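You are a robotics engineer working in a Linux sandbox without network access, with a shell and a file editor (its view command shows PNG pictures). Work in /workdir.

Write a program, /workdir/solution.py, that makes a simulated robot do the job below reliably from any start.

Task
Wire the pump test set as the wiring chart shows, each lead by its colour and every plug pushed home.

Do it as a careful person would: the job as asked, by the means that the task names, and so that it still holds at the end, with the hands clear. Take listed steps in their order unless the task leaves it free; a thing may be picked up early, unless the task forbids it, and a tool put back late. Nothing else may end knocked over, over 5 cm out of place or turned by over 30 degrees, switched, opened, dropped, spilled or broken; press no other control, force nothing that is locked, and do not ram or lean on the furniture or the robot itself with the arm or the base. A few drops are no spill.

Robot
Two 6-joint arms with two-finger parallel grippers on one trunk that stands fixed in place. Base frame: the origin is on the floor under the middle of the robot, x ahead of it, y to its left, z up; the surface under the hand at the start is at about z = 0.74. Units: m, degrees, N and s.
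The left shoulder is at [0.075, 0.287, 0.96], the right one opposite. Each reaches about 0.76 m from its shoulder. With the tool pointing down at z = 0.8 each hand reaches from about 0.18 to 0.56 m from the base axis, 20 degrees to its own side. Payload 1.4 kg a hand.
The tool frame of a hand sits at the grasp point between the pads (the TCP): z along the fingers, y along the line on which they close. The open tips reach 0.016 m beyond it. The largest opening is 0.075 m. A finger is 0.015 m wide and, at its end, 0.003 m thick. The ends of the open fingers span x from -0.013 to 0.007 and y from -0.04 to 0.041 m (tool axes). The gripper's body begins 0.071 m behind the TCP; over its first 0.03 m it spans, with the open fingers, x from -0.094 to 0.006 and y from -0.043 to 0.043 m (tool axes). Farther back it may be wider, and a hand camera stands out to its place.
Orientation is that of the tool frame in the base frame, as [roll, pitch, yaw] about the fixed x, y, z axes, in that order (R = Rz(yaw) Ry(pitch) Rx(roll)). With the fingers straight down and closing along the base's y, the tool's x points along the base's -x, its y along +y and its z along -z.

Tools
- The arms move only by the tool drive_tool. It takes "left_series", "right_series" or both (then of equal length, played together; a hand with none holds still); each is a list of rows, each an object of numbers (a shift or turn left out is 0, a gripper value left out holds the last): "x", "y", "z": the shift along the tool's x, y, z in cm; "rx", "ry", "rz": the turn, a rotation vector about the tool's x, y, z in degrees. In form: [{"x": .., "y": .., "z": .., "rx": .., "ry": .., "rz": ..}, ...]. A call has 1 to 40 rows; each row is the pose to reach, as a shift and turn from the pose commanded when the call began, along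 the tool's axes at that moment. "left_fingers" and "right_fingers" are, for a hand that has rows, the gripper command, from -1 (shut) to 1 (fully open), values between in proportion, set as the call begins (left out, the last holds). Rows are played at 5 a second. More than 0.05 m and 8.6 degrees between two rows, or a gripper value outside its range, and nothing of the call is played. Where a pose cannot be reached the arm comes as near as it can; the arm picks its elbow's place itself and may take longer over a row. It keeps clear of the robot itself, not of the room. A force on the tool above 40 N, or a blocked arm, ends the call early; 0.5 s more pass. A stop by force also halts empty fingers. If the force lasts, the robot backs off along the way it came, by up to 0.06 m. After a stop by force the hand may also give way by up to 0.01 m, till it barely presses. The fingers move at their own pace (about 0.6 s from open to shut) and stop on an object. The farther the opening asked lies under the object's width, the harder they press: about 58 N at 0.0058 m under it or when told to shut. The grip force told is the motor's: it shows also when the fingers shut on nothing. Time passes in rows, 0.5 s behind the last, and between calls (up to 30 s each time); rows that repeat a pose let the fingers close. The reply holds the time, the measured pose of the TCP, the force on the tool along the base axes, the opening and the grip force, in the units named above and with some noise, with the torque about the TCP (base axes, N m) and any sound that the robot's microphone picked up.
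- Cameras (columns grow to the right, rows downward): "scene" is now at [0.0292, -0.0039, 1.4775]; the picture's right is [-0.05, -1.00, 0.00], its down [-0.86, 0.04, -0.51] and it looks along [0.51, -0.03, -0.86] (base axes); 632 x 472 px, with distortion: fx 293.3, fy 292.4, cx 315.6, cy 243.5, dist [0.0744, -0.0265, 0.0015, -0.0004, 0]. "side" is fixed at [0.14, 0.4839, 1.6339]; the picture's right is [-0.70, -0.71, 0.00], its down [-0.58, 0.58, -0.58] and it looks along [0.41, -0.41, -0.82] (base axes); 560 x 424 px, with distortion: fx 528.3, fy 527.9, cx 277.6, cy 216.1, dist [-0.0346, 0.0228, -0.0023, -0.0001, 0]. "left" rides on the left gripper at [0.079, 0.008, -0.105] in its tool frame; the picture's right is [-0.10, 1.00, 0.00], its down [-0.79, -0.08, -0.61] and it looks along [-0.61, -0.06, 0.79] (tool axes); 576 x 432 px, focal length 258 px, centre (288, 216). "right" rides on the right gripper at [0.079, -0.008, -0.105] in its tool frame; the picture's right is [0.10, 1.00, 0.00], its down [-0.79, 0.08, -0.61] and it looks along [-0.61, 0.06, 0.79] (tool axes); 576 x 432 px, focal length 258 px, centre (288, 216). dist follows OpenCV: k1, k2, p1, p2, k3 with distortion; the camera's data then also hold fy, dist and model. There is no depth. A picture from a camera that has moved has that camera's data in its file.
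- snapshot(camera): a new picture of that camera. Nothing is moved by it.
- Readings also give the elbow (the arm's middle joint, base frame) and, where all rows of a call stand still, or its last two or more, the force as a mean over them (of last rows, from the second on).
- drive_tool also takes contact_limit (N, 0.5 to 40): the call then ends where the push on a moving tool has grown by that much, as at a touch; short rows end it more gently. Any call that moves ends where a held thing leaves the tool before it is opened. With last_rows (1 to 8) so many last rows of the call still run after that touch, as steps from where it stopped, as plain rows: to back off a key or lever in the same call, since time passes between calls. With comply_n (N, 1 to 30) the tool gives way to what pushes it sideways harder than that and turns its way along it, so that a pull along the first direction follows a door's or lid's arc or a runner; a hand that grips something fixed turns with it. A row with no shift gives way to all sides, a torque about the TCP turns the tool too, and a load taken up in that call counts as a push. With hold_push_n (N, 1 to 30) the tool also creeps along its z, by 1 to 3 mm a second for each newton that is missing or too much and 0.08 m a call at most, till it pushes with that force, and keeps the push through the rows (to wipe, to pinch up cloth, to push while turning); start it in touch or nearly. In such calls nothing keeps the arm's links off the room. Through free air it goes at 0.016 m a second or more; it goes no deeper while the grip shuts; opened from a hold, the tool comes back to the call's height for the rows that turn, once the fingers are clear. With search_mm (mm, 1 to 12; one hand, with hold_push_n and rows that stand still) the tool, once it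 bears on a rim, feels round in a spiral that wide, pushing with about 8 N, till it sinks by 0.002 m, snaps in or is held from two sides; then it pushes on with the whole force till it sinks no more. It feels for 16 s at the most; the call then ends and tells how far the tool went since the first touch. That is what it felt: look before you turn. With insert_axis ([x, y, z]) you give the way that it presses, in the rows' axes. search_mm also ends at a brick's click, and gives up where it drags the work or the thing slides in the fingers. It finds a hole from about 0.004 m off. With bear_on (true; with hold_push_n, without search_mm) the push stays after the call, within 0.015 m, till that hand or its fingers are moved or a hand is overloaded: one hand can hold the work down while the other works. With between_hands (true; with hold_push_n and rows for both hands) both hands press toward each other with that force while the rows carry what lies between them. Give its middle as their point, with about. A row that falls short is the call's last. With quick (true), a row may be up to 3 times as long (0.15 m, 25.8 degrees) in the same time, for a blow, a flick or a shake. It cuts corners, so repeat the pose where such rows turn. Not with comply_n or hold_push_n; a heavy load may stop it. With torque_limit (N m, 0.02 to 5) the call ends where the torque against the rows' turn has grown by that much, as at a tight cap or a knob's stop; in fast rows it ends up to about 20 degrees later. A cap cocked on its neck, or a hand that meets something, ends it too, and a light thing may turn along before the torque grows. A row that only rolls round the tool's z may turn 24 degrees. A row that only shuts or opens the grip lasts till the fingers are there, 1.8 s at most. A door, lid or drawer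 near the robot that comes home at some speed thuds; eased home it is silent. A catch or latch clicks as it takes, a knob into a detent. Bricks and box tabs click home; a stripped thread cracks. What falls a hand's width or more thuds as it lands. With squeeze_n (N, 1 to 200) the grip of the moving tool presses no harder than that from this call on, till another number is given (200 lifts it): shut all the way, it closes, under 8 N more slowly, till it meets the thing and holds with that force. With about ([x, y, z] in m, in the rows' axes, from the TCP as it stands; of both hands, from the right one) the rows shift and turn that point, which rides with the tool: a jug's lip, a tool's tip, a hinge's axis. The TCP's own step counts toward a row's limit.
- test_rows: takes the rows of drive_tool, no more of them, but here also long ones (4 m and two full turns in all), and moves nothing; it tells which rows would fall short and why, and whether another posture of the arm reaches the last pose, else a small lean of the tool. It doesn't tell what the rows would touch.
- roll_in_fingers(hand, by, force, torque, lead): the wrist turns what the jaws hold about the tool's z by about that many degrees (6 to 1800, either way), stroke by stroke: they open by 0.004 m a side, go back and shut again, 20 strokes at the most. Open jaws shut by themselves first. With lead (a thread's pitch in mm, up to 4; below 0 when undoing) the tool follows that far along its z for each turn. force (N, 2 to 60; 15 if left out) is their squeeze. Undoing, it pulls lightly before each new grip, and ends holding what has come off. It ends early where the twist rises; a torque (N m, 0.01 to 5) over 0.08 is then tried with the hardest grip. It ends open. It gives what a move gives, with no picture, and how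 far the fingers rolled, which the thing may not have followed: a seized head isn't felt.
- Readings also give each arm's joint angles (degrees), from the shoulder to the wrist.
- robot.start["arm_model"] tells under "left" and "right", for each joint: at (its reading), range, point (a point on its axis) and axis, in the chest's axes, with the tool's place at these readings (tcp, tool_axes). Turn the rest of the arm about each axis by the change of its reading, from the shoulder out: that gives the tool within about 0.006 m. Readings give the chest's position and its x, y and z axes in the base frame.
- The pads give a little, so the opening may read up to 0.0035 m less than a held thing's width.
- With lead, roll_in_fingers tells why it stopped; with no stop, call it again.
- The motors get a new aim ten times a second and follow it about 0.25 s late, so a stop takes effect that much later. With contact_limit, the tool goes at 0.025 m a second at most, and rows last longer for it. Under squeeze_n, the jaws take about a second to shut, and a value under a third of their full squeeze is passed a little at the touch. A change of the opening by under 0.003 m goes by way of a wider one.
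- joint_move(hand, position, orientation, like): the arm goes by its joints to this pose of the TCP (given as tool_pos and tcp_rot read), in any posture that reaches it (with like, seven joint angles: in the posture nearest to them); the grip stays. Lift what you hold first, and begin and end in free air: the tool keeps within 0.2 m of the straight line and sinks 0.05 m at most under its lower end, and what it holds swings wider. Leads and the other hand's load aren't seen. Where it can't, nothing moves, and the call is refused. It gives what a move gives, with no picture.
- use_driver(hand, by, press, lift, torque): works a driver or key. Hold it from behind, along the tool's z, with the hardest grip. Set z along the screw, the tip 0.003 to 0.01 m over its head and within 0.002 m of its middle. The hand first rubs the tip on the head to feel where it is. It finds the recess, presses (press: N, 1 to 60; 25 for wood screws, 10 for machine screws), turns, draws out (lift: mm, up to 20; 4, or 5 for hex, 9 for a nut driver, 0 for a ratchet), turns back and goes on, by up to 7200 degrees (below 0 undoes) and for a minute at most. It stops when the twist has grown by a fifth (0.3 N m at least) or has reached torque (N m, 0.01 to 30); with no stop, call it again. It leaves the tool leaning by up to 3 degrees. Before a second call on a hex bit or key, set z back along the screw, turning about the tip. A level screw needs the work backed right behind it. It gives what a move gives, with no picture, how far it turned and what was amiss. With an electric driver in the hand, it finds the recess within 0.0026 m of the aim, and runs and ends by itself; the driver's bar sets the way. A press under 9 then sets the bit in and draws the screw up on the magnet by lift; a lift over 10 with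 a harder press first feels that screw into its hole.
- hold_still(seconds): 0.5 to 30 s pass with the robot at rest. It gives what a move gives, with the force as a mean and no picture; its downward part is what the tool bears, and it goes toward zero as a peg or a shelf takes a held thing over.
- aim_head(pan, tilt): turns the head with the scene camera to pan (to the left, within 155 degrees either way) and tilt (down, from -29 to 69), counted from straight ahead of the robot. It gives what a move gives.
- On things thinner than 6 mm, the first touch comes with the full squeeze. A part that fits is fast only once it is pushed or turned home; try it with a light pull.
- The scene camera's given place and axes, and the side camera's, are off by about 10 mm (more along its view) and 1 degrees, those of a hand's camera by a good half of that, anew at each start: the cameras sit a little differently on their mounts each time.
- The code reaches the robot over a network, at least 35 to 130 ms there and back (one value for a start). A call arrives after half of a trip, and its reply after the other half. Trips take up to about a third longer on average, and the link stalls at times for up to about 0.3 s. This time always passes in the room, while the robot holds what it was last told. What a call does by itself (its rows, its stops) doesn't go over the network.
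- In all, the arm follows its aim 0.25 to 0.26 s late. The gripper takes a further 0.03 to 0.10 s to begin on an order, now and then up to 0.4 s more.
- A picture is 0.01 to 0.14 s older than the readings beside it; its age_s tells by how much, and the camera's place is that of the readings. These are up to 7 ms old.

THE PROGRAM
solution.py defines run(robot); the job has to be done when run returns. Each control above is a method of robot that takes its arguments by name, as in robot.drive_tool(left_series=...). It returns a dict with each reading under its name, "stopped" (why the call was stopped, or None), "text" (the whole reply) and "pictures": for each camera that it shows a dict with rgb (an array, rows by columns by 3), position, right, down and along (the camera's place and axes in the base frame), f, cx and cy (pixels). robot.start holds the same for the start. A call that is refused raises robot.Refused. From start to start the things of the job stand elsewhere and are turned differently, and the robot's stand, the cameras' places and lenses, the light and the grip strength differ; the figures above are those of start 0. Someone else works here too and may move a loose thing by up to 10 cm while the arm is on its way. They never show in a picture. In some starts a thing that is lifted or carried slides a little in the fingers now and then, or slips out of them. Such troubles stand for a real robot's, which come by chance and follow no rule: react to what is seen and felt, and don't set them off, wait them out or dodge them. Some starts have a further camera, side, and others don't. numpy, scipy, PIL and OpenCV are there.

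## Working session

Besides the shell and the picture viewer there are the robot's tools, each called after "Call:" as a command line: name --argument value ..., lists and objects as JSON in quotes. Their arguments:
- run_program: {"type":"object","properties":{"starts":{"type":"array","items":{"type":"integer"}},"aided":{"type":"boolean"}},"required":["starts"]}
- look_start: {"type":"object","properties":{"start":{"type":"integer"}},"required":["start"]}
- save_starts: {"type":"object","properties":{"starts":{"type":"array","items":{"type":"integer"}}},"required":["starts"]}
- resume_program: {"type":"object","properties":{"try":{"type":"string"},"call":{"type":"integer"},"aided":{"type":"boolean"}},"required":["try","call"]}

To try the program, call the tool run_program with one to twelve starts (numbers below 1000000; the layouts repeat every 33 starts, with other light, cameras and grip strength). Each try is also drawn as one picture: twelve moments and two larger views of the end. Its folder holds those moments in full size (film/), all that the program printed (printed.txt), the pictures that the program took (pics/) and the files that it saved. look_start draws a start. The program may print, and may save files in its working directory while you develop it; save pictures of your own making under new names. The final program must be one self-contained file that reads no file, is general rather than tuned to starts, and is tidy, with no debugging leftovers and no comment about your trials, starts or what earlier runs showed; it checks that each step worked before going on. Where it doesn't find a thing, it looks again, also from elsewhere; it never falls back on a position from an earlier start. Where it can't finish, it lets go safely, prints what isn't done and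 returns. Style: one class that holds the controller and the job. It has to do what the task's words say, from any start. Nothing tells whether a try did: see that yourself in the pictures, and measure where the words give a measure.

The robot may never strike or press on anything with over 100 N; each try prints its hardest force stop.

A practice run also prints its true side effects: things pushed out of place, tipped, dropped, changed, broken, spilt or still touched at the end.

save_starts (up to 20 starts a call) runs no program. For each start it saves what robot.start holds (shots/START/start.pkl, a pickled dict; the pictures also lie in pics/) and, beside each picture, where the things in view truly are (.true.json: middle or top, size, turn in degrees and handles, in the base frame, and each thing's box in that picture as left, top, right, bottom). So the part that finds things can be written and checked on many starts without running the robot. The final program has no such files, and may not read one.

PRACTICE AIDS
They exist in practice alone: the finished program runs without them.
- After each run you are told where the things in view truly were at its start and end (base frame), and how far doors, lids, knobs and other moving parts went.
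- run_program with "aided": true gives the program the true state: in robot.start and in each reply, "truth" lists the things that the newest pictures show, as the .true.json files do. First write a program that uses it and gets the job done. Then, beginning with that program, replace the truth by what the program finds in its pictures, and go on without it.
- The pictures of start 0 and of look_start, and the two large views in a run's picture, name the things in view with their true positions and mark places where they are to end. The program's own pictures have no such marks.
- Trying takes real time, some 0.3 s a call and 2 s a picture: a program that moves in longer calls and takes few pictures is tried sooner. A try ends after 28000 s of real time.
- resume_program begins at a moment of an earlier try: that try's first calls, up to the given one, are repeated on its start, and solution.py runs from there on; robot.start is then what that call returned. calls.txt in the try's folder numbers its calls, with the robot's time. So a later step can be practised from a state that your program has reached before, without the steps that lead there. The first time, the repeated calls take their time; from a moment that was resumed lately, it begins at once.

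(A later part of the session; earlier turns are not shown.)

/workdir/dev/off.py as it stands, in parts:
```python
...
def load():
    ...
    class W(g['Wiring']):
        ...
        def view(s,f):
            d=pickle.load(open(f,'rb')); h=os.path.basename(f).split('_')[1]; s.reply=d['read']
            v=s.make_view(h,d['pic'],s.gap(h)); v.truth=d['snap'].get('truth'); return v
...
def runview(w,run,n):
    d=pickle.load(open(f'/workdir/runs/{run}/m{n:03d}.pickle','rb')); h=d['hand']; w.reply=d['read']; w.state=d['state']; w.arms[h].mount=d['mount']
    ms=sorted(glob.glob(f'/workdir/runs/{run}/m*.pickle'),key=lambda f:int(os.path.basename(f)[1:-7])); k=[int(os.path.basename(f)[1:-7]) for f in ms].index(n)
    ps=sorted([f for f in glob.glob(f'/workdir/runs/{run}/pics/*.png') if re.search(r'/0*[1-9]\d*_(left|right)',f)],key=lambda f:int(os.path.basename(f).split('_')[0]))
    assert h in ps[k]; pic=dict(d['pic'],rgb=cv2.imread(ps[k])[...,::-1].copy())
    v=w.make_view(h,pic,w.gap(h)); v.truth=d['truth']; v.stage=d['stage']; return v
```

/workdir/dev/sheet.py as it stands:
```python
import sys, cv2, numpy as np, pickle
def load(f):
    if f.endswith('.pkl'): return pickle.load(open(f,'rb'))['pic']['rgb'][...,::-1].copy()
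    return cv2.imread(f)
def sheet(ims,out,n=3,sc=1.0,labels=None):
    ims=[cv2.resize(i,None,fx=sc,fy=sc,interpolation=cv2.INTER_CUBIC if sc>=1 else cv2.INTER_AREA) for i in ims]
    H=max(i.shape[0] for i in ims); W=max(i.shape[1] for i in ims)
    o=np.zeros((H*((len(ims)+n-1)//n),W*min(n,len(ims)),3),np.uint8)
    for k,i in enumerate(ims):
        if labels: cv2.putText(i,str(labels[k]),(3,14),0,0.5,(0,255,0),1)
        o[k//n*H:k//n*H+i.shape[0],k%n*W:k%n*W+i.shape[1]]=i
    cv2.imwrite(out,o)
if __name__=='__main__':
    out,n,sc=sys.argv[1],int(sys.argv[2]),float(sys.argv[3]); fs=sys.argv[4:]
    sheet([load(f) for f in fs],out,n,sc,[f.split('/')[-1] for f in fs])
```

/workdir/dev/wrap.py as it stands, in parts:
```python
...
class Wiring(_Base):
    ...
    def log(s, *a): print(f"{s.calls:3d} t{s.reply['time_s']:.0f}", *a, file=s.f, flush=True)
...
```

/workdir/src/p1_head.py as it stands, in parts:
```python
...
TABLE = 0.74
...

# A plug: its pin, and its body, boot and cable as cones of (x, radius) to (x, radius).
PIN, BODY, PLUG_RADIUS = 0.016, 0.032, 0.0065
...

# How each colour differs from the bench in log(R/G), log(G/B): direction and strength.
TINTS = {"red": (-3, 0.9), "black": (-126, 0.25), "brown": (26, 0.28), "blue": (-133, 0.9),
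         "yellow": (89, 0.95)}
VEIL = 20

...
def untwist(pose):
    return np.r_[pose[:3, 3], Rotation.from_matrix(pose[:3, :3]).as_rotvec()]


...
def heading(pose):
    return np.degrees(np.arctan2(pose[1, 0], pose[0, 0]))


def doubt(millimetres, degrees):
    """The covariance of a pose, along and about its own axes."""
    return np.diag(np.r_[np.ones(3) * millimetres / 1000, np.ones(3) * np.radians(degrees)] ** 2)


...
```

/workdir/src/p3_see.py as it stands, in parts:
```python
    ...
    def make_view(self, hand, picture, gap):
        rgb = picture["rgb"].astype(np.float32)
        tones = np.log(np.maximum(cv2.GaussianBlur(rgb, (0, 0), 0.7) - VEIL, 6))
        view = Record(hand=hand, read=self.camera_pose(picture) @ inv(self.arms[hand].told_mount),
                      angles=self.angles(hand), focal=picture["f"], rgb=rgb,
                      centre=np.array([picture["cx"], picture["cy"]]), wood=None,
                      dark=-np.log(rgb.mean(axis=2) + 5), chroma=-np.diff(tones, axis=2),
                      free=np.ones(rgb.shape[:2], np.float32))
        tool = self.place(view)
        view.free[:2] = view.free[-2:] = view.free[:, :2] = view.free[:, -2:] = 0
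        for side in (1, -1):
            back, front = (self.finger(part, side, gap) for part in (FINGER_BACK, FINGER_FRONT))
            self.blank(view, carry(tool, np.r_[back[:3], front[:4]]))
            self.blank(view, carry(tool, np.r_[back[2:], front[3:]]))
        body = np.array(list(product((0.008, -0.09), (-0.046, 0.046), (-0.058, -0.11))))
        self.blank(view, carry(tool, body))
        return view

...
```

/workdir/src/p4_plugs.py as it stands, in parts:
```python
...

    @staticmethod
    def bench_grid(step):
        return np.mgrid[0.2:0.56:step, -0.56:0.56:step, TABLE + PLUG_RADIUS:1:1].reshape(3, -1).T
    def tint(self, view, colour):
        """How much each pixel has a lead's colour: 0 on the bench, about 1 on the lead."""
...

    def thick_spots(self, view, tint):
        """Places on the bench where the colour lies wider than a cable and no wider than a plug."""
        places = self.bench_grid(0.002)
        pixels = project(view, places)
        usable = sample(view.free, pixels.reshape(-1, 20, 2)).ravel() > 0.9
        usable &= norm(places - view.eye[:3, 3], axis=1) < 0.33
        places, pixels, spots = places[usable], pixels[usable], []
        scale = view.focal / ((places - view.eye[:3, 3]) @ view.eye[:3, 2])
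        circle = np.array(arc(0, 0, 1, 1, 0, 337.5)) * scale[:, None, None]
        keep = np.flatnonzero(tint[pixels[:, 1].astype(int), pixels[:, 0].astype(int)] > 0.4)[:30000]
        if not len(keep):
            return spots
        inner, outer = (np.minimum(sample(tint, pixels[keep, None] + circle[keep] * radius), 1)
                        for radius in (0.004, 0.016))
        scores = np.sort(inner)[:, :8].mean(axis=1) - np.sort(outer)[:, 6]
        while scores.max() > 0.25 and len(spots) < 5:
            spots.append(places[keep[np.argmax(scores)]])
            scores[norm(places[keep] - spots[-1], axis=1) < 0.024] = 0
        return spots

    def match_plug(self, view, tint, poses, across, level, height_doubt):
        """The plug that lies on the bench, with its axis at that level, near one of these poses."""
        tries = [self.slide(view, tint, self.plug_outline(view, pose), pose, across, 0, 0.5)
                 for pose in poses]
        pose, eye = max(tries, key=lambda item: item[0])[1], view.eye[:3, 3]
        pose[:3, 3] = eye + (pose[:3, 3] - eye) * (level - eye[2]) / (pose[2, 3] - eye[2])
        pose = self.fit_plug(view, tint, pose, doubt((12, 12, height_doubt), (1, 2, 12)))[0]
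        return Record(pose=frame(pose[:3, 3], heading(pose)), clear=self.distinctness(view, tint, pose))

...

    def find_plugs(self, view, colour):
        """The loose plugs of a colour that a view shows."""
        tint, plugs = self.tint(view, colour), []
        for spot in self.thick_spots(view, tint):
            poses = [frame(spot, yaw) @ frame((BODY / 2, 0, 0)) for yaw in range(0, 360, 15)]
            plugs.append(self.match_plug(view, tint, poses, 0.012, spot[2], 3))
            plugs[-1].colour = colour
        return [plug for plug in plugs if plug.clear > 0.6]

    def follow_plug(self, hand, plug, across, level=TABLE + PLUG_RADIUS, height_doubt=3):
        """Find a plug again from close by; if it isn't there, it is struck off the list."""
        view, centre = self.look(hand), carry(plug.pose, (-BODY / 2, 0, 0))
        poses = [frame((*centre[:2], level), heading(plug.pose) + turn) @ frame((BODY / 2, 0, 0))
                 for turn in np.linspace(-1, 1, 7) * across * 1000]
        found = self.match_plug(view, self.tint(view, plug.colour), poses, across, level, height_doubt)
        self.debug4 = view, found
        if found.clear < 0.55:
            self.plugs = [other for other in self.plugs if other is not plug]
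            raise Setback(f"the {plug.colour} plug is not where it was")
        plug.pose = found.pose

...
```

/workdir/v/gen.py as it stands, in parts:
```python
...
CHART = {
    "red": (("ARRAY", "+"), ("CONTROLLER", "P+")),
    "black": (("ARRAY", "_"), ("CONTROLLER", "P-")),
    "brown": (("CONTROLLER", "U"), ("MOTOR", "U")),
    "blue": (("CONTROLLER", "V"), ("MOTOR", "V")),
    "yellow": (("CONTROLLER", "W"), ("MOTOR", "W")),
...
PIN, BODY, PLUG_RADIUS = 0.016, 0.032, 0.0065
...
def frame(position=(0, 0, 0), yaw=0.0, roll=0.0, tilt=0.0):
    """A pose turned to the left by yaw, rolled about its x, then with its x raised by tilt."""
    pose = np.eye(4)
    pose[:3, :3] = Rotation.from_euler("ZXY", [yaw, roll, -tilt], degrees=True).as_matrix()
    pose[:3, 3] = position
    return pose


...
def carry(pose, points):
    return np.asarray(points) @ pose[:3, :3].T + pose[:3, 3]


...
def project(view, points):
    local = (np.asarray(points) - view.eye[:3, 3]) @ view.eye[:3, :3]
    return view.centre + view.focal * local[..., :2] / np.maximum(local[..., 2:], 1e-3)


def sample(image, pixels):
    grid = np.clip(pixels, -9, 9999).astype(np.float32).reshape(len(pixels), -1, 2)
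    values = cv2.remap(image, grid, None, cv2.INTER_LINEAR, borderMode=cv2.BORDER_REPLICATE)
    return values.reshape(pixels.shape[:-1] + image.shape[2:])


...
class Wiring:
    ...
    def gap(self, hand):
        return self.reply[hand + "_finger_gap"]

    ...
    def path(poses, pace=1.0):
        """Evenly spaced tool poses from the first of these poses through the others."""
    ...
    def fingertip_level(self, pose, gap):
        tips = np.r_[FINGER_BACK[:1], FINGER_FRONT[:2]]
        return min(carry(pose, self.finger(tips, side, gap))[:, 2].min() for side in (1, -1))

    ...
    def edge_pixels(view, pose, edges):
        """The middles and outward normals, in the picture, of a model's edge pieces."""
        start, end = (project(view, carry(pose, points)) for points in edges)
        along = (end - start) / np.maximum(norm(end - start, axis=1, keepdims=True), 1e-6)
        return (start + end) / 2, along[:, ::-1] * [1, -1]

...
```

```bash
cd /workdir && cp old/src_021/p4_plugs.py src/p4_plugs.py && cat > dev/near.py <<'E'
from off import *
globals().update(load())
import re
EDGE_FLOOR=0.012
PLUG_PARTS=[(8,(0,0.0069),(-0.032,0.0069)),(16,(-0.032,0.0047),(-0.043,0.003)),(16,(-0.043,0.0024),(-0.051,0.0024))]
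class N(W):
    def cues(self, view, colour):
        if getattr(view,'edges',None) is None:
            tones = np.log(view.rgb + 5)
            tones = cv2.GaussianBlur(tones, (0, 0), 0.5) - cv2.GaussianBlur(tones, (0, 0), 3)
            dx, dy = (cv2.Scharr(tones, -1, *order) / 32 for order in ((1, 0), (0, 1)))
            tensor = np.stack([dx * dx - dy * dy, 2 * dx * dy, dx * dx + dy * dy], axis=2).mean(axis=3)
            tensor = cv2.GaussianBlur(tensor, (0, 0), 0.6)
            view.edges = tensor[..., :2] / (tensor[..., 2:] + EDGE_FLOOR ** 2)
        return np.dstack([self.tint(view, colour), view.edges])

    def plug_edges(self, view, pose):
        eye, hulls, pieces, owners = carry(inv(pose), view.eye[:3, 3]), [], [], []
        for part, (count, *ends) in enumerate(PLUG_PARTS):
            angles = (np.arange(count) + 0.5) * 2 * np.pi / count
            ring = np.c_[np.zeros(count), np.cos(angles), np.sin(angles)]
            front, rear = (ring * radius + [x, 0, 0] for x, radius in ends)
            outward = np.cross(np.roll(front, -1, axis=0) - front, front - rear)
            facing = np.sum(outward * (eye - front), axis=1) > 0
            beside = np.roll(facing, 1)
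            lines = list(np.stack([front, rear], 1)[facing ^ beside | facing & (part == 0)])
            for rim, open_end in ((front, eye[0] > front[0, 0]), (rear, eye[0] < rear[0, 0])):
                lines += list(np.stack([rim, np.roll(rim, -1, axis=0)], 1)[(facing | open_end) & (part < 2)])
            for line in lines:
                length = norm(np.subtract(*project(view, carry(pose, line))))
                cut = np.linspace(*line, 2 + int(length / 3))
                pieces += zip(cut, cut[1:])
                owners += [part] * (len(cut) - 1)
            pixels = project(view, carry(pose, np.r_[front, rear])).astype(np.float32)
            hulls.append(cv2.convexHull(pixels)[:, 0])
        edges, owners = np.swapaxes(pieces, 0, 1), np.array(owners)
        pixels, normals = self.edge_pixels(view, pose, edges)
        spots, hidden, covered = pixels + np.array([-0.2, 0.2])[:, None, None] * normals, False, False
        for part, hull in enumerate(hulls):
            legs, rays = np.roll(hull, -1, axis=0) - hull, spots[:, :, None] - hull
            inside = np.all(legs[:, 0] * rays[..., 1] > legs[:, 1] * rays[..., 0], axis=2)
            hidden |= inside.all(axis=0) & ((owners - part) * (eye[0] - edges[0, :, 0]) > 0)
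            covered |= inside
        return edges[:, ~hidden], (1.0 * covered[0] - covered[1])[~hidden]

    def likeness(self, view, cues, poses, detail=False):
        edges, sides = self.plug_edges(view, poses[0])
        start, end = (project(view, points @ poses[:, :3, :3].swapaxes(1, 2) + poses[:, None, :3, 3])
                      for points in edges)
        pixels, normals = (start + end) / 2, (end - start)[..., ::-1] * [1, -1]
        lengths = norm(normals, axis=2) + 1e-6
        normals, rim = normals / lengths[..., None], sides != 0
        weights = lengths * sample(view.free, pixels)
        doubled = np.stack([normals[..., 0] ** 2 - normals[..., 1] ** 2, 2 * normals.prod(axis=2)], axis=2)
        sharp = np.sum(sample(cues, pixels)[..., 1:] * doubled, axis=2)
        inner, outer = (sample(cues, pixels[:, rim] + normals[:, rim] * sides[rim, None] * step)[..., 0]
                        for step in (-2, 2))
        tinted = np.clip((inner - outer) / 0.4, -1, 1)
        def mean(values, part):
            return np.sum(values * weights[:, part], 1) / np.maximum(weights[:, part].sum(1), 0.7 * lengths[:, part].sum(1))
        a,b=mean(sharp, slice(None)), mean(tinted, rim)
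        if detail: return a[0],b[0],pixels[0],sharp[0],weights[0]>0.5*lengths[0]
        return a*1.0+b*0.5

    def search(self, view, cues, pose, spread, rounds=7, count=600):
        """spread: standard deviations (x, y, z in mm; roll, pitch, yaw in degrees) about the rear face"""
        rng = np.random.default_rng(0)
        sig = np.r_[np.array(spread[:3]) / 1000, np.radians(spread[3:])]
        pivot = frame((-BODY, 0, 0))
        mean, cov = np.zeros(6), np.eye(6)
        def poses(z):
            T = np.tile(np.eye(4), (len(z), 1, 1))
            T[:, :3, :3], T[:, :3, 3] = Rotation.from_rotvec(z[:, 3:] * sig[3:]).as_matrix(), z[:, :3] * sig[:3]
            return pose @ pivot @ T @ inv(pivot)
        for r in range(rounds):
            z = np.r_[[mean], rng.multivariate_normal(mean, cov, count * (5 if r == 0 else 1))]
            sc = self.likeness(view, cues, poses(z)) - 0.01 * np.sum(z * z, axis=1)
            top = z[np.argsort(-sc)[:25]]
            mean, cov = top[0], (top - top[0]).T @ (top - top[0]) / 25 + 1e-6 * np.eye(6)
        return poses(mean[None])[0]

def parse(run):
    out=[]; st=None
    for l in open(f'/workdir/runs/{run}/log.txt'):
        m=re.search(r'WIRE (\w+) \[(\S+) (\S+) (\S+) y(\S+) .*turn=(\S+) tilt=(\S+) lean=(\S+)',l)
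        if m: col=m[1]; st=0; turn=float(m[6]); prev=frame(np.array([float(m[i]) for i in (2,3,4)])/1000,float(m[5])); continue
        if ' gap ' in l: st=100; continue
        m=re.search(r'see (\d+) \[(\S+) (\S+) (\S+) y(\S+) p(\S+)\] in tool \[.*\] (\S+) sw',l)
        if ' see ' in l and st is not None:
            if m:
                T=frame(np.array([float(m[i]) for i in (2,3,4)])/1000,float(m[5]),tilt=float(m[6]))
                kind={0:'far',1:'hover',101:'hand'}.get(st,'land' if st<100 else None)
                if kind: out.append(dict(run=run,n=int(m[1]),kind=kind,col=col,prior=prev,old=T,clear=float(m[7]),turn=turn))
                prev=T
            st+=1
    return out
def draw(w,v,cues,T,txt,sc=3,h=38):
    a,b,px,sh,vis=w.likeness(v,cues,T[None],True)
    c=np.clip(px.mean(0),h,[576-h,432-h]).astype(int); lo=c-h
    im=v.rgb[lo[1]:lo[1]+2*h,lo[0]:lo[0]+2*h,::-1]; im=(np.clip((im-im.min())/(np.percentile(im,99)-im.min()),0,1)**.7*255).astype(np.uint8)
    z=cv2.resize(im,None,fx=sc,fy=sc,interpolation=cv2.INTER_CUBIC)
    for p,s_,vv in zip(px,sh,vis): cv2.circle(z,tuple(((p-lo+.5)*sc).astype(int).tolist()),0 if sc<3 else 1,(255,128,0) if not vv else (0,255,0) if s_>.3 else (0,0,255),-1)
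    cv2.putText(z,f'{txt} {a:.2f} {b:.2f}',(2,11),0,.4,(0,255,255)); return z
E
cat > dev/b4.py <<'E'
from near import *
ims=[]
D=[d for d in parse('021_start0') if d['kind']=='land']
w=N(start(0))
for d in D[:28]:
    v=runview(w,d['run'],d['n']); cues=w.cues(v,d['col']); T=d['prior'].copy()
    T[2,3]=w.fingertip_level(v.tool,w.gap(v.hand))+PLUG_RADIUS
    t=time.time(); T=w.search(v,cues,T,(9,4,.7,1,1,4)); t=time.time()-t
    ims.append(draw(w,v,cues,T,d['n']))
print(t)
sheet(ims,'/workdir/v/a.png',7,1)
E
cd dev; python3 b4.py
```

```text
0.33479952812194824
```

View /workdir/v/a.png

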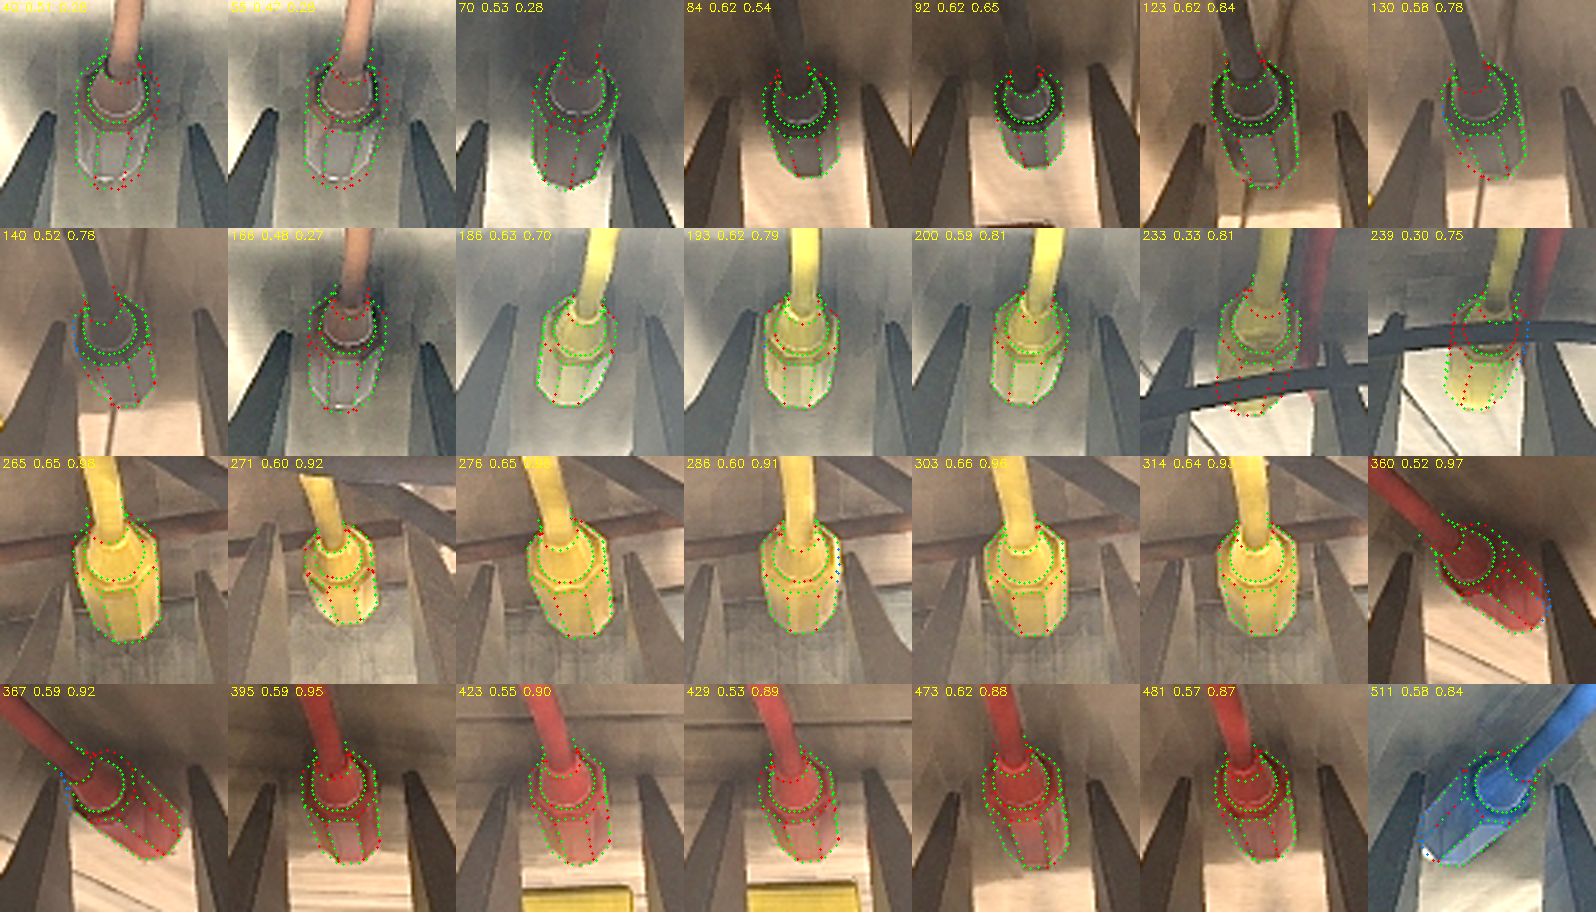

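```bash
cd /workdir && cat > dev/b5.py <<'E'
import near
from near import *
from scipy.optimize import minimize
S=[]
for k in range(4):
    w=N(start(k)); D=[d for d in parse(f'021_start{k}') if d['kind']=='land' and d['clear']>.75 and d['turn']==0]
    for d in D[::max(1,len(D)//7)][:7]:
        v=runview(w,d['run'],d['n']); cues=w.cues(v,d['col']); T=d['prior'].copy()
        lev=w.fingertip_level(v.tool,w.gap(v.hand))+PLUG_RADIUS; T[2,3]=lev
        T=w.search(v,cues,T,(9,4,.7,1,1,4)); S.append([w,v,cues,T,lev])
print(len(S))
def setp(p): near.PLUG_PARTS[:]=[(8,(0,p[0]/1e3),(-p[1]/1e3,p[0]/1e3)),(16,(-p[1]/1e3,p[2]/1e3),(-p[3]/1e3,p[4]/1e3)),(16,(-p[3]/1e3,p[5]/1e3),(-.051,p[5]/1e3))]
p=np.array([6.9,32,4.7,43,3,2.4])
def ev(p,upd=False):
    setp(p); out=[]
    for s in S:
        w,v,cues,T,lev=s; T=w.search(v,cues,T,(1,.4,.4,1,.7,.7),rounds=3,count=60); out.append(w.likeness(v,cues,T[None],True)[0])
        if upd: s[3]=T
    return np.mean(out)
for it in range(2):
    for i,st in ((2,.2),(1,1),(3,1),(4,.2),(5,.2)):
        r=[(ev(p+np.eye(6)[i]*st*k),k) for k in (-2,-1,0,1,2)]; print(i,[round(x[0],3) for x in r]); p[i]+=st*max(r)[1]; ev(p,True)
    print(p)
dz=[]
for w,v,cues,T,lev in S:
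    T=w.search(v,cues,T,(6,1,2,2,2,1),rounds=8); dz.append((carry(T,(-.02,0,0))[2]-lev)*1e3)
print(np.round(dz,1),np.median(dz))
E
cd dev; time python3 b5.py
```

```text
28
2 [np.float64(0.577), np.float64(0.58), np.float64(0.581), np.float64(0.578), np.float64(0.574)]
1 [np.float64(0.59), np.float64(0.589), np.float64(0.582), np.float64(0.57), np.float64(0.556)]
3 [np.float64(0.59), np.float64(0.592), np.float64(0.592), np.float64(0.588), np.float64(0.581)]
4 [np.float64(0.596), np.float64(0.596), np.float64(0.593), np.float64(0.588), np.float64(0.579)]
5 [np.float64(0.602), np.float64(0.603), np.float64(0.598), np.float64(0.598), np.float64(0.613)]
[ 6.9 30.   4.7 43.   2.6  2.8]
2 [np.float64(0.612), np.float64(0.614), np.float64(0.615), np.float64(0.612), np.float64(0.605)]
1 [np.float64(0.612), np.float64(0.614), np.float64(0.615), np.float64(0.612), np.float64(0.604)]
3 [np.float64(0.609), np.float64(0.612), np.float64(0.615), np.float64(0.618), np.float64(0.62)]
4 [np.float64(0.62), np.float64(0.621), np.float64(0.62), np.float64(0.591), np.float64(0.583)]
5 [np.float64(0.6), np.float64(0.623), np.float64(0.621), np.float64(0.622), np.float64(0.625)]
[ 6.9 30.   4.7 45.   2.4  3.2]
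[-1.7 -0.3 -1.  -0.4  1.  -1.3 -1.1 -2.5 -0.6 -1.7 -0.7 -0.2 -0.4 -0.9 -1.  -0.8 -0.4 -1.5 -1.4 -1.7  0.1 -1.1 -1.5 -1.6 -1.  -1.1 -0.9 -2.3] -1.0118564247819095
real	1m40.701s
user	1m30.529s
sys	0m10.464s
```

```bash
cd /workdir && python3 - <<'E'
p='src/p1_head.py'; s=open(p).read()
a=s.index("# A plug: its pin"); b=s.index("# How each colour")
s=s[:a]+'''# A plug: its pin, and its body, boot and cable as prisms of (sides, (x, radius), (x, radius)).
PIN, BODY, PLUG_RADIUS, LEAD = 0.016, 0.03, 0.0063, 0.486
PLUG_PARTS = ((8, (0, 0.0068), (-BODY, 0.0068)), (16, (-BODY, 0.0046), (-0.043, 0.0026)),
              (16, (-0.043, 0.0024), (-0.049, 0.0024)))

'''+s[b:]
s=s.replace("VEIL = 20","VEIL, FAINT_EDGE = 20, 0.012")
open(p,'w').write(s)
p='src/p3_see.py'; s=open(p).read()
s=s.replace('''centre=np.array([picture["cx"], picture["cy"]]), wood=None,''','''centre=np.array([picture["cx"], picture["cy"]]), wood=None, grain=None,''')
open(p,'w').write(s)
p='src/p4_plugs.py'; s=open(p).read()
a=s.index('    @staticmethod\n    def plug_outline'); b=s.index('    def thick_spots'); c=s.index('    def match_plug')
s=s[:a]+'''    def cues(self, view, colour):
        """Each pixel's tint, and how a sharp edge runs there as cosine and sine of twice its angle."""
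        if view.grain is None:
            tones = np.log(view.rgb + 5)
            tones = cv2.GaussianBlur(tones, (0, 0), 0.5) - cv2.GaussianBlur(tones, (0, 0), 3)
            dx, dy = (cv2.Scharr(tones, -1, *order) / 32 for order in ((1, 0), (0, 1)))
            tensor = np.stack([dx * dx - dy * dy, 2 * dx * dy, dx * dx + dy * dy], axis=2)
            tensor = cv2.GaussianBlur(tensor.mean(axis=3), (0, 0), 0.6)
            view.grain = tensor[..., :2] / (tensor[..., 2:] + FAINT_EDGE ** 2)
        return np.dstack([self.tint(view, colour), view.grain])

    def plug_edges(self, view, pose):
        """The pieces of a plug's edges in sight, and for each the side (if any) where it ends."""
        eye, hulls, pieces, owners = carry(inv(pose), view.eye[:3, 3]), [], [], []
        for part, (count, *ends) in enumerate(PLUG_PARTS):
            angles = (np.arange(count) + 0.5) * 2 * np.pi / count
            ring = np.c_[np.zeros(count), np.cos(angles), np.sin(angles)]
            front, rear = (ring * radius + [x, 0, 0] for x, radius in ends)
            outward = np.cross(np.roll(front, -1, axis=0) - front, front - rear)
            facing = np.sum(outward * (eye - front), axis=1) > 0
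            lines = [np.stack([front, rear], 1)[facing ^ np.roll(facing, 1) | facing & (part == 0)]]
            for rim, shown in ((front, eye[0] > front[0, 0]), (rear, eye[0] < rear[0, 0])):
                lines.append(np.stack([rim, np.roll(rim, -1, axis=0)], 1)[(facing | shown) & (part < 2)])
            lines = np.vstack(lines)
            lengths = norm(np.diff(project(view, carry(pose, lines)), axis=1), axis=2)[:, 0]
            for (start, end), cuts in zip(lines, 1 + np.minimum(lengths // 3, 12)):
                points = start + np.arange(cuts + 1)[:, None] * (end - start) / cuts
                pieces += zip(points, points[1:])
                owners += [part] * int(cuts)
            pixels = project(view, carry(pose, np.r_[front, rear])).astype(np.float32)
            hulls.append(cv2.convexHull(pixels)[:, 0])
        edges, hidden, covered = np.swapaxes(pieces, 0, 1), False, False
        pixels, normals = self.edge_pixels(view, pose, edges)
        spots = np.array([pixels - 0.2 * normals, pixels + 0.2 * normals])
        for part, hull in enumerate(hulls):
            legs, rays = np.roll(hull, -1, axis=0) - hull, spots[:, :, None] - hull
            inside = np.all(legs[:, 0] * rays[..., 1] > legs[:, 1] * rays[..., 0], axis=2)
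            nearer = np.subtract(owners, part) * (eye[0] - edges[0, :, 0]) > 0
            hidden, covered = hidden | inside.all(axis=0) & nearer, covered | inside
        return edges[:, ~hidden], (1.0 * covered[0] - covered[1])[~hidden]

    def plug_marks(self, view, poses):
        """Where the edges of a plug lie in the picture, at poses that are near the first."""
        edges, sides = self.plug_edges(view, poses[0])
        start, end = (project(view, points @ poses[:, :3, :3].swapaxes(1, 2) + poses[:, None, :3, 3])
                      for points in edges)
        lengths = norm(end - start, axis=2) + 1e-6
        dx, dy = np.moveaxis(end - start, 2, 0) / lengths
        return Record(pixels=(start + end) / 2, lengths=lengths, rim=sides != 0,
                      outward=np.dstack([dy, -dx]) * sides[:, None],
                      grain=np.dstack([dy * dy - dx * dx, -2 * dx * dy]))

    def likeness(self, view, cues, poses):
        """For each pose, how well sharp edges and how well the tint show a plug there."""
        marks = self.plug_marks(view, poses)
        inner, outer = (sample(cues, marks.pixels + step * marks.outward)[..., 0] for step in (-2, 2))
        values = np.array([np.sum(sample(cues, marks.pixels)[..., 1:] * marks.grain, axis=2),
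                           np.clip((inner - outer) / 0.4, -1, 1)])
        lengths = np.array([marks.lengths, marks.lengths * marks.rim])
        seen = lengths * sample(view.free, marks.pixels)
        return np.sum(values * seen, axis=2) / np.maximum(seen.sum(axis=2), 0.7 * lengths.sum(axis=2))

    def sweep_plug(self, view, cues, pose, across):
        """Shift a plug across the line of sight to where it fits best: (score, pose)."""
        marks, middle = self.plug_marks(view, pose[None]), carry(pose, (-BODY / 2, 0, 0))
        scale = (middle - view.eye[:3, 3]) @ view.eye[:3, 2] / view.focal
        pixels, lengths, reach = marks.pixels[0], marks.lengths[0], int(min(across / scale, 80))
        low = np.floor(pixels.min(axis=0)) - 3
        columns, rows = np.minimum(pixels.max(axis=0) - low + 4, 200).astype(int)
        template = np.zeros((rows, columns, 3), np.float32)
        stamps = [(0, np.c_[0 * lengths, marks.grain[0]] / lengths.sum())]
        stamps += [(step, np.outer(marks.rim, [-0.3 * step, 0, 0]) / (lengths @ marks.rim))
                   for step in (-2, 2)]
        for step, values in stamps:
            u, v = np.minimum(pixels + step * marks.outward[0] - low, 199).round().astype(int).T
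            np.add.at(template, (v, u), values * lengths[:, None])
        window = np.dstack(np.meshgrid(*(np.arange(-reach, size + reach) for size in (columns, rows))))
        scores = cv2.matchTemplate(sample(cues, window + low) * sample(view.free, window + low)[..., None],
                                   template, cv2.TM_CCORR)
        _, score, _, spot = cv2.minMaxLoc(scores)
        return score, frame(view.eye[:3, :2] @ np.subtract(spot, reach) * scale) @ pose

    def refine_plug(self, view, cues, guess, known, cov):
        """Climb from a guess to the likeliest pose of a plug that is known roughly."""
        pivot, dice = frame((-BODY, 0, 0)), np.random.default_rng(0)
        sight = carry(inv(guess @ pivot), view.eye[:3, 3])
        spread = doubt(0.7, 3)
        spread[:3, :3] += np.outer(sight, sight) * 0.04 ** 2
        spread, best = inv(inv(spread) + inv(cov)), untwist(inv(known @ pivot) @ guess @ pivot)
        for _ in range(6):
            steps = np.r_[[best], dice.multivariate_normal(best, spread, 300)]
            poses = np.tile(np.eye(4), (len(steps), 1, 1))
            poses[:, :3, :3], poses[:, :3, 3] = Rotation.from_rotvec(steps[:, 3:]).as_matrix(), steps[:, :3]
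            poses = known @ pivot @ poses @ inv(pivot)
            sharp, tinted = self.likeness(view, cues, poses)
            scores = sharp + tinted / 2 - 0.01 * np.sum(steps @ inv(cov) * steps, axis=1)
            top = np.argsort(-scores)[:20]
            best, away = steps[top[0]], steps[top] - steps[top[0]]
            spread = away.T @ away / len(top) + spread / 20
        return Record(pose=poses[top[0]], sharp=sharp[top[0]], tinted=tinted[top[0]], score=scores[top[0]])

    def match_plug(self, view, cues, known, cov, turns, depths, across):
        """Search for a plug round a pose: turned, nearer or farther, and shifted in the picture."""
        pivot, guesses = frame((-BODY / 2, 0, 0)), []
        sight = (known @ pivot)[:3, 3] - view.eye[:3, 3]
        for turn, depth in product(turns, depths):
            pose = frame(sight * depth) @ known @ pivot @ turn @ inv(pivot)
            score, pose = self.sweep_plug(view, cues, pose, across)
            step = untwist(inv(known @ pivot) @ pose @ pivot)
            guesses.append((score - 0.01 * step @ inv(cov + doubt(2, 2)) @ step, pose))
        guesses.sort(key=lambda guess: -guess[0])
        return max((self.refine_plug(view, cues, pose, known, cov) for _, pose in guesses[:2]),
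                   key=lambda found: found.score)

'''+s[b:c]+'''    def find_plugs(self, view, colour):
        """The loose plugs of a colour that a view shows."""
        cues, plugs = self.cues(view, colour), []
        for spot in self.thick_spots(view, cues[..., 0]):
            poses = [frame(spot, yaw) @ frame((BODY / 2, 0, 0)) for yaw in range(0, 360, 12)]
            pose = max((self.sweep_plug(view, cues, pose, 0.012) for pose in poses), key=lambda item: item[0])[1]
            known = frame((*pose[:2, 3], spot[2]), heading(pose))
            plugs.append(self.refine_plug(view, cues, pose, known, doubt((12, 12, 3), (2, 3, 12))))
            plugs[-1].colour = colour
        return plugs

'''+s[s.index('    def follow_plug'):]
open(p,'w').write(s)
E
cat > dev/near.py <<'E'
from off import *
globals().update(load())
import re
def parse(run):
    out=[]; st=None
    for l in open(f'/workdir/runs/{run}/log.txt'):
        m=re.search(r'WIRE (\w+) \[(\S+) (\S+) (\S+) y(\S+) .*turn=(\S+) tilt=(\S+) lean=(\S+)',l)
        if m: col=m[1]; st=0; turn=float(m[6]); prev=frame(np.array([float(m[i]) for i in (2,3,4)])/1000,float(m[5])); continue
        if ' gap ' in l: st=100; continue
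        m=re.search(r'see (\d+) \[(\S+) (\S+) (\S+) y(\S+) p(\S+)\] in tool \[.*\] (\S+) sw',l)
        if ' see ' in l and st is not None:
            if m:
                T=frame(np.array([float(m[i]) for i in (2,3,4)])/1000,float(m[5]),tilt=float(m[6]))
                kind={0:'far',1:'hover',101:'hand'}.get(st,'land' if st<100 else None)
                if kind: out.append(dict(run=run,n=int(m[1]),kind=kind,col=col,prior=prev,old=T,clear=float(m[7]),turn=turn))
                prev=T
            st+=1
    return out
def draw(w,v,f,txt,sc=3,h=38):
    m=w.plug_marks(v,f.pose[None]); px=m.pixels[0]; sh=np.sum(sample(v.grain,m.pixels)*m.grain,2)[0]; vis=sample(v.free,m.pixels)[0]>.5
    c=np.clip(px.mean(0),h,[576-h,432-h]).astype(int); lo=c-h
    im=v.rgb[lo[1]:lo[1]+2*h,lo[0]:lo[0]+2*h,::-1]; im=(np.clip((im-im.min())/(np.percentile(im,99)-im.min()),0,1)**.7*255).astype(np.uint8)
    z=cv2.resize(im,None,fx=sc,fy=sc,interpolation=cv2.INTER_CUBIC)
    for p,s_,vv in zip(px,sh,vis): cv2.circle(z,tuple(((p-lo+.5)*sc).astype(int).tolist()),0 if sc<3 else 1,(255,128,0) if not vv else (0,255,0) if s_>.3 else (0,0,255),-1)
    cv2.rectangle(z,(0,0),(400,13),(0,0,0),-1); cv2.putText(z,f'{txt} {f.sharp:.2f} {f.tinted:.2f}',(2,11),0,.38,(0,255,255)); return z
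E
cat > dev/b6.py <<'E'
from near import *
R=[]
for k in range(4):
    w=W(start(k))
    for d in parse(f'021_start{k}'):
        if d['kind']!='far': continue
        v=runview(w,d['run'],d['n']); cues=w.cues(v,d['col']); T=d['prior'].copy(); T[2,3]=TABLE+PLUG_RADIUS
        t=time.time(); f=w.match_plug(v,cues,T,doubt((20,20,5),(3,4,15)),[frame(yaw=a) for a in range(-24,25,4)],np.linspace(-.16,.16,5),0.035); t=time.time()-t
        R.append((f.sharp+f.tinted/2,draw(w,v,f,f"{k}:{d['n']}{d['col'][:3]} z{(f.pose[2,3]-TABLE-PLUG_RADIUS)*1e3:.0f}",2,40)))
print(t,len(R),np.round(sorted(r[0] for r in R),2))
R.sort(key=lambda r:r[0]); sheet([r[1] for r in R[:30]],'/workdir/v/a.png',10,1)
E
cd dev; time python3 b6.py
```

```text
1.6700100898742676 83 [0.26 0.51 0.6  0.64 0.67 0.68 0.68 0.68 0.71 0.72 0.73 0.73 0.73 0.8  0.81 0.86 0.88 0.88 0.89 0.92 0.93 0.94 0.94 0.95 0.96 0.96 1.02 1.02 1.02 1.03 1.06 1.06 1.06
 1.07 1.08 1.09 1.09 1.1  1.1  1.1  1.11 1.11 1.11 1.11 1.11 1.12 1.12 1.13 1.13 1.13 1.13 1.14 1.14 1.14 1.15 1.15 1.15 1.16 1.16 1.16 1.17 1.17 1.17 1.17 1.18 1.18
 1.19 1.19 1.19 1.19 1.19 1.19 1.2  1.2  1.21 1.21 1.21 1.22 1.22 1.23 1.23 1.23 1.25]
real	2m45.018s
user	2m43.680s
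sys	0m1.364s
```

View /workdir/v/a.png

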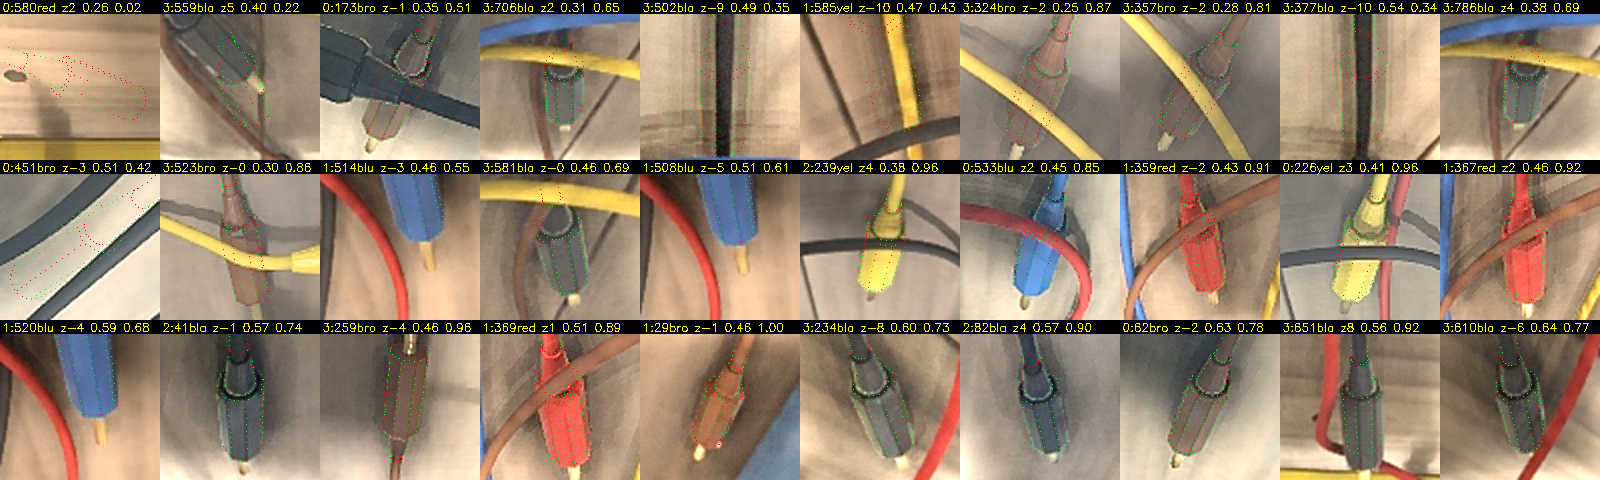

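```bash
cd /workdir && cat > dev/b7.py <<'E'
from near import *
R=[];I=[]
for k in range(4):
    w=W(start(k)); run=f'021_start{k}'
    ns=sorted(int(os.path.basename(f)[1:-7]) for f in glob.glob(f'/workdir/runs/{run}/m*.pickle'))
    sv=[n for n in ns if pickle.load(open(f'/workdir/runs/{run}/m{n:03d}.pickle','rb'))['stage']=='survey']
    for n in sv[:8]+sv[8::12]:
        v=runview(w,run,n)
        for col in CHART:
            tr=[t for t in v.truth if t['name']==col+' plug']
            for f in w.find_plugs(v,col):
                c=carry(f.pose,(-.013,0,0)); e=min([(norm((c-t['centre'])[:2]),t['centre'][2],(heading(f.pose)-90-t['yaw']+90)%180-90) for t in tr],default=(9,0,0))
                R.append((f.sharp,f.tinted,e[0]<.035 and abs(e[2])<20,e[1]>.76,draw(w,v,f,f"{k}:{n}{col[:3]}",2,35),e))
pickle.dump(R,open('/workdir/v/R.pk','wb'))
g=sorted([r for r in R if r[2] and not r[3]],key=lambda r:r[0]+r[1]); b=sorted([r for r in R if not r[2]],key=lambda r:-r[0]-r[1])
print(len(g),np.round([r[0]+r[1] for r in g[:40]],2)); print(len(b),np.round([r[0]+r[1] for r in b[:30]],2))
sheet([r[4] for r in g[:22]+b[:22]],'/workdir/v/a.png',11,1)
E
cd dev; time python3 b7.py
```

```text
217 [0.65 0.85 0.85 0.87 0.88 0.9  0.91 0.99 0.99 1.   1.04 1.04 1.08 1.09 1.09 1.09 1.13 1.13 1.15 1.15 1.21 1.22 1.23 1.25 1.27 1.28 1.28 1.29 1.31 1.31 1.32 1.33 1.35
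 1.36 1.37 1.38 1.4  1.46 1.5  1.51]
324 [1.59 1.58 1.53 1.52 1.48 1.47 1.45 1.38 1.38 1.36 1.3  1.28 1.27 1.27 1.26 1.26 1.26 1.26 1.26 1.25 1.25 1.24 1.24 1.24 1.23 1.22 1.22 1.21 1.2  1.2 ]
real	4m32.713s
user	4m31.621s
sys	0m1.396s
```

View /workdir/v/a.png

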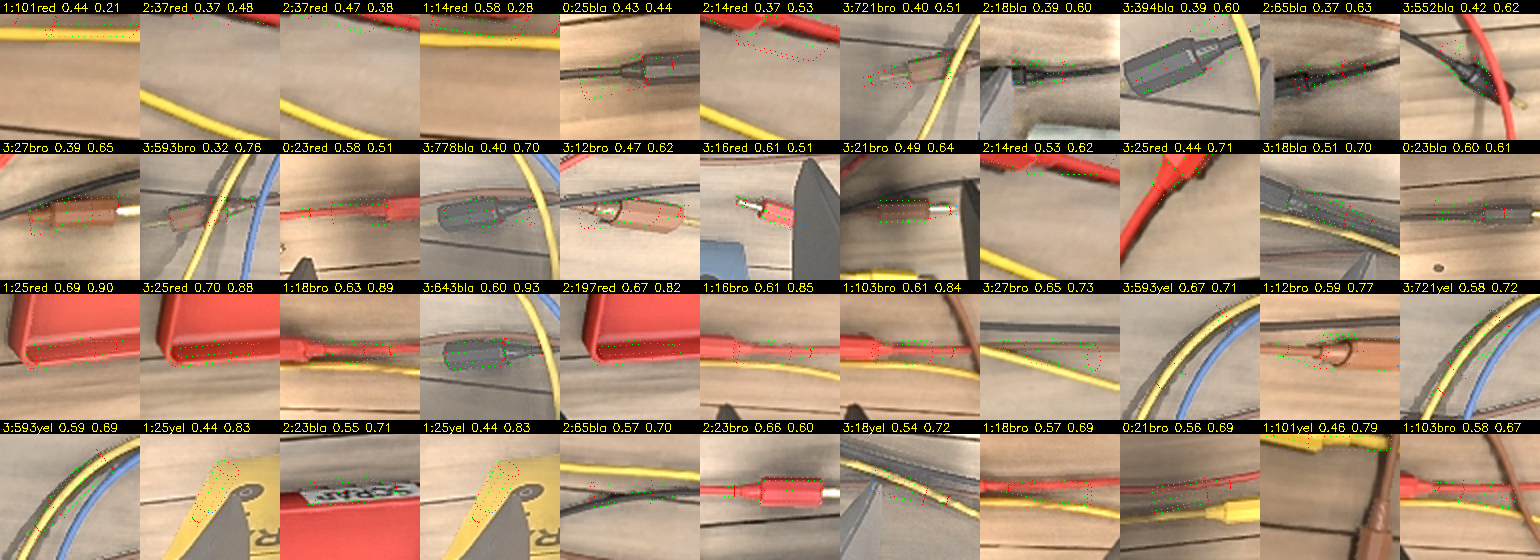

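```bash
cd /workdir && cat > dev/b7.py <<'E'
from near import *
from multiprocessing import Pool
cv2.setNumThreads(1)
def job(k):
    R=[];w=W(start(k)); run=f'021_start{k}'
    ns=sorted(int(os.path.basename(f)[1:-7]) for f in glob.glob(f'/workdir/runs/{run}/m*.pickle'))
    sv=[n for n in ns if pickle.load(open(f'/workdir/runs/{run}/m{n:03d}.pickle','rb'))['stage']=='survey']
    for n in sv[:8]+sv[8::12]:
        v=runview(w,run,n)
        for col in CHART:
            tr=[t for t in v.truth if t['name']==col+' plug']; cues=w.cues(v,col)
            for f in w.find_plugs(v,col):
                c=carry(f.pose,(-.013,0,0)); e=min([(norm((c-t['centre'])[:2]),t['centre'][2],(heading(f.pose)-90-t['yaw']+90)%180-90) for t in tr],default=(9,0,0))
                edges,sides=w.plug_edges(v,f.pose); m=w.plug_marks(v,f.pose[None])
                inner, outer = (sample(cues, m.pixels + step * m.outward)[0,:, 0] for step in (-2, 2))
                R.append(dict(k=k,n=n,col=col,e=e,pose=f.pose,edges=edges,rim=m.rim,L=m.lengths[0],free=sample(v.free,m.pixels)[0],sh=np.sum(sample(v.grain,m.pixels)*m.grain,2)[0],inner=inner,outer=outer,im=draw(w,v,f,f"{k}:{n}{col[:3]}",2,35)))
    return R
with Pool(2) as p: pickle.dump(sum(p.map(job,range(4),1),[]),open('/workdir/v/R.pk','wb'))
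E
cd dev; time OMP_NUM_THREADS=1 python3 b7.py; cat > b8.py <<'E'
from off import *
R=pickle.load(open('/workdir/v/R.pk','rb'))
def score(r,wt,mode):
    cross=np.abs(r['edges'][0,:,0]-r['edges'][1,:,0])<1e-6; x=r['edges'][:,:,0].mean(0)
    L=r['L']*(1+wt*cross); t=np.clip((r['inner']-r['outer'])/.4,-1,1)
    m=lambda v,L,f=.85:(v*L*r['free']).sum()/max((L*r['free']).sum(),f*L.sum(),1e-6)
    if mode==0: return m(r['sh'],L)+m(t,L*r['rim'])
    if mode==1: return min(m(r['sh'],L*cross),m(r['sh'],L*~cross))+m(t,L*r['rim'])
# best sighting for each true plug and view
good={}; bad=[]
for r in R:
    if r['e'][0]<.035:
        if abs(r['e'][2])<20 and r['e'][1]<.76: good.setdefault((r['k'],r['n'],r['col'],r['pose'][1,3]>-.03),[]).append(r)
    elif r['e'][0]>.06: bad.append(r)
for wt,mode in ((0,0),(1.5,0),(3,0),(0,1),(1.5,1)):
    g=np.sort([max(score(r,wt,mode) for r in l) for l in good.values()]); b=np.sort([score(r,wt,mode) for r in bad])[::-1]
    print(wt,mode,len(g),'good pct',np.percentile(g,[5,10,15,20,30,50]).round(2),'bad',b[:8].round(2),'good below worst bad',(g<b[0]).sum(),(g<b[4]).sum())
wt,mode=1.5,1
g=sorted([max(l,key=lambda r:score(r,wt,mode)) for l in good.values()],key=lambda r:score(r,wt,mode)); b=sorted(bad,key=lambda r:-score(r,wt,mode))
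L=g[:33]+b[:11]
for r in L: cv2.putText(r['im'],f'{score(r,wt,mode):.2f}',(2,135),0,.5,(255,0,0),2)
sheet([r['im'] for r in L],'/workdir/v/a.png',11,1)
E
python3 b8.py
```

```text
0 0 134 good pct [0.99 1.33 1.5  1.54 1.6  1.65] bad [1.59 1.58 1.53 1.48 1.47 1.45 1.38 1.38] good below worst bad 35 19
1.5 0 134 good pct [0.85 1.17 1.31 1.37 1.44 1.52] bad [1.39 1.38 1.3  1.19 1.12 1.1  1.08 1.07] good below worst bad 29 13
3 0 134 good pct [0.76 1.08 1.22 1.25 1.35 1.46] bad [1.28 1.26 1.19 1.   1.   0.99 0.95 0.95] good below worst bad 32 12
0 1 134 good pct [0.64 0.77 0.87 0.95 1.04 1.18] bad [0.87 0.78 0.76 0.76 0.75 0.73 0.71 0.71] good below worst bad 20 11
1.5 1 134 good pct [0.61 0.75 0.85 0.92 0.99 1.17] bad [0.86 0.79 0.77 0.76 0.76 0.76 0.75 0.73] good below worst bad 23 14
real	2m40.135s
user	4m25.458s
sys	0m2.427s
```

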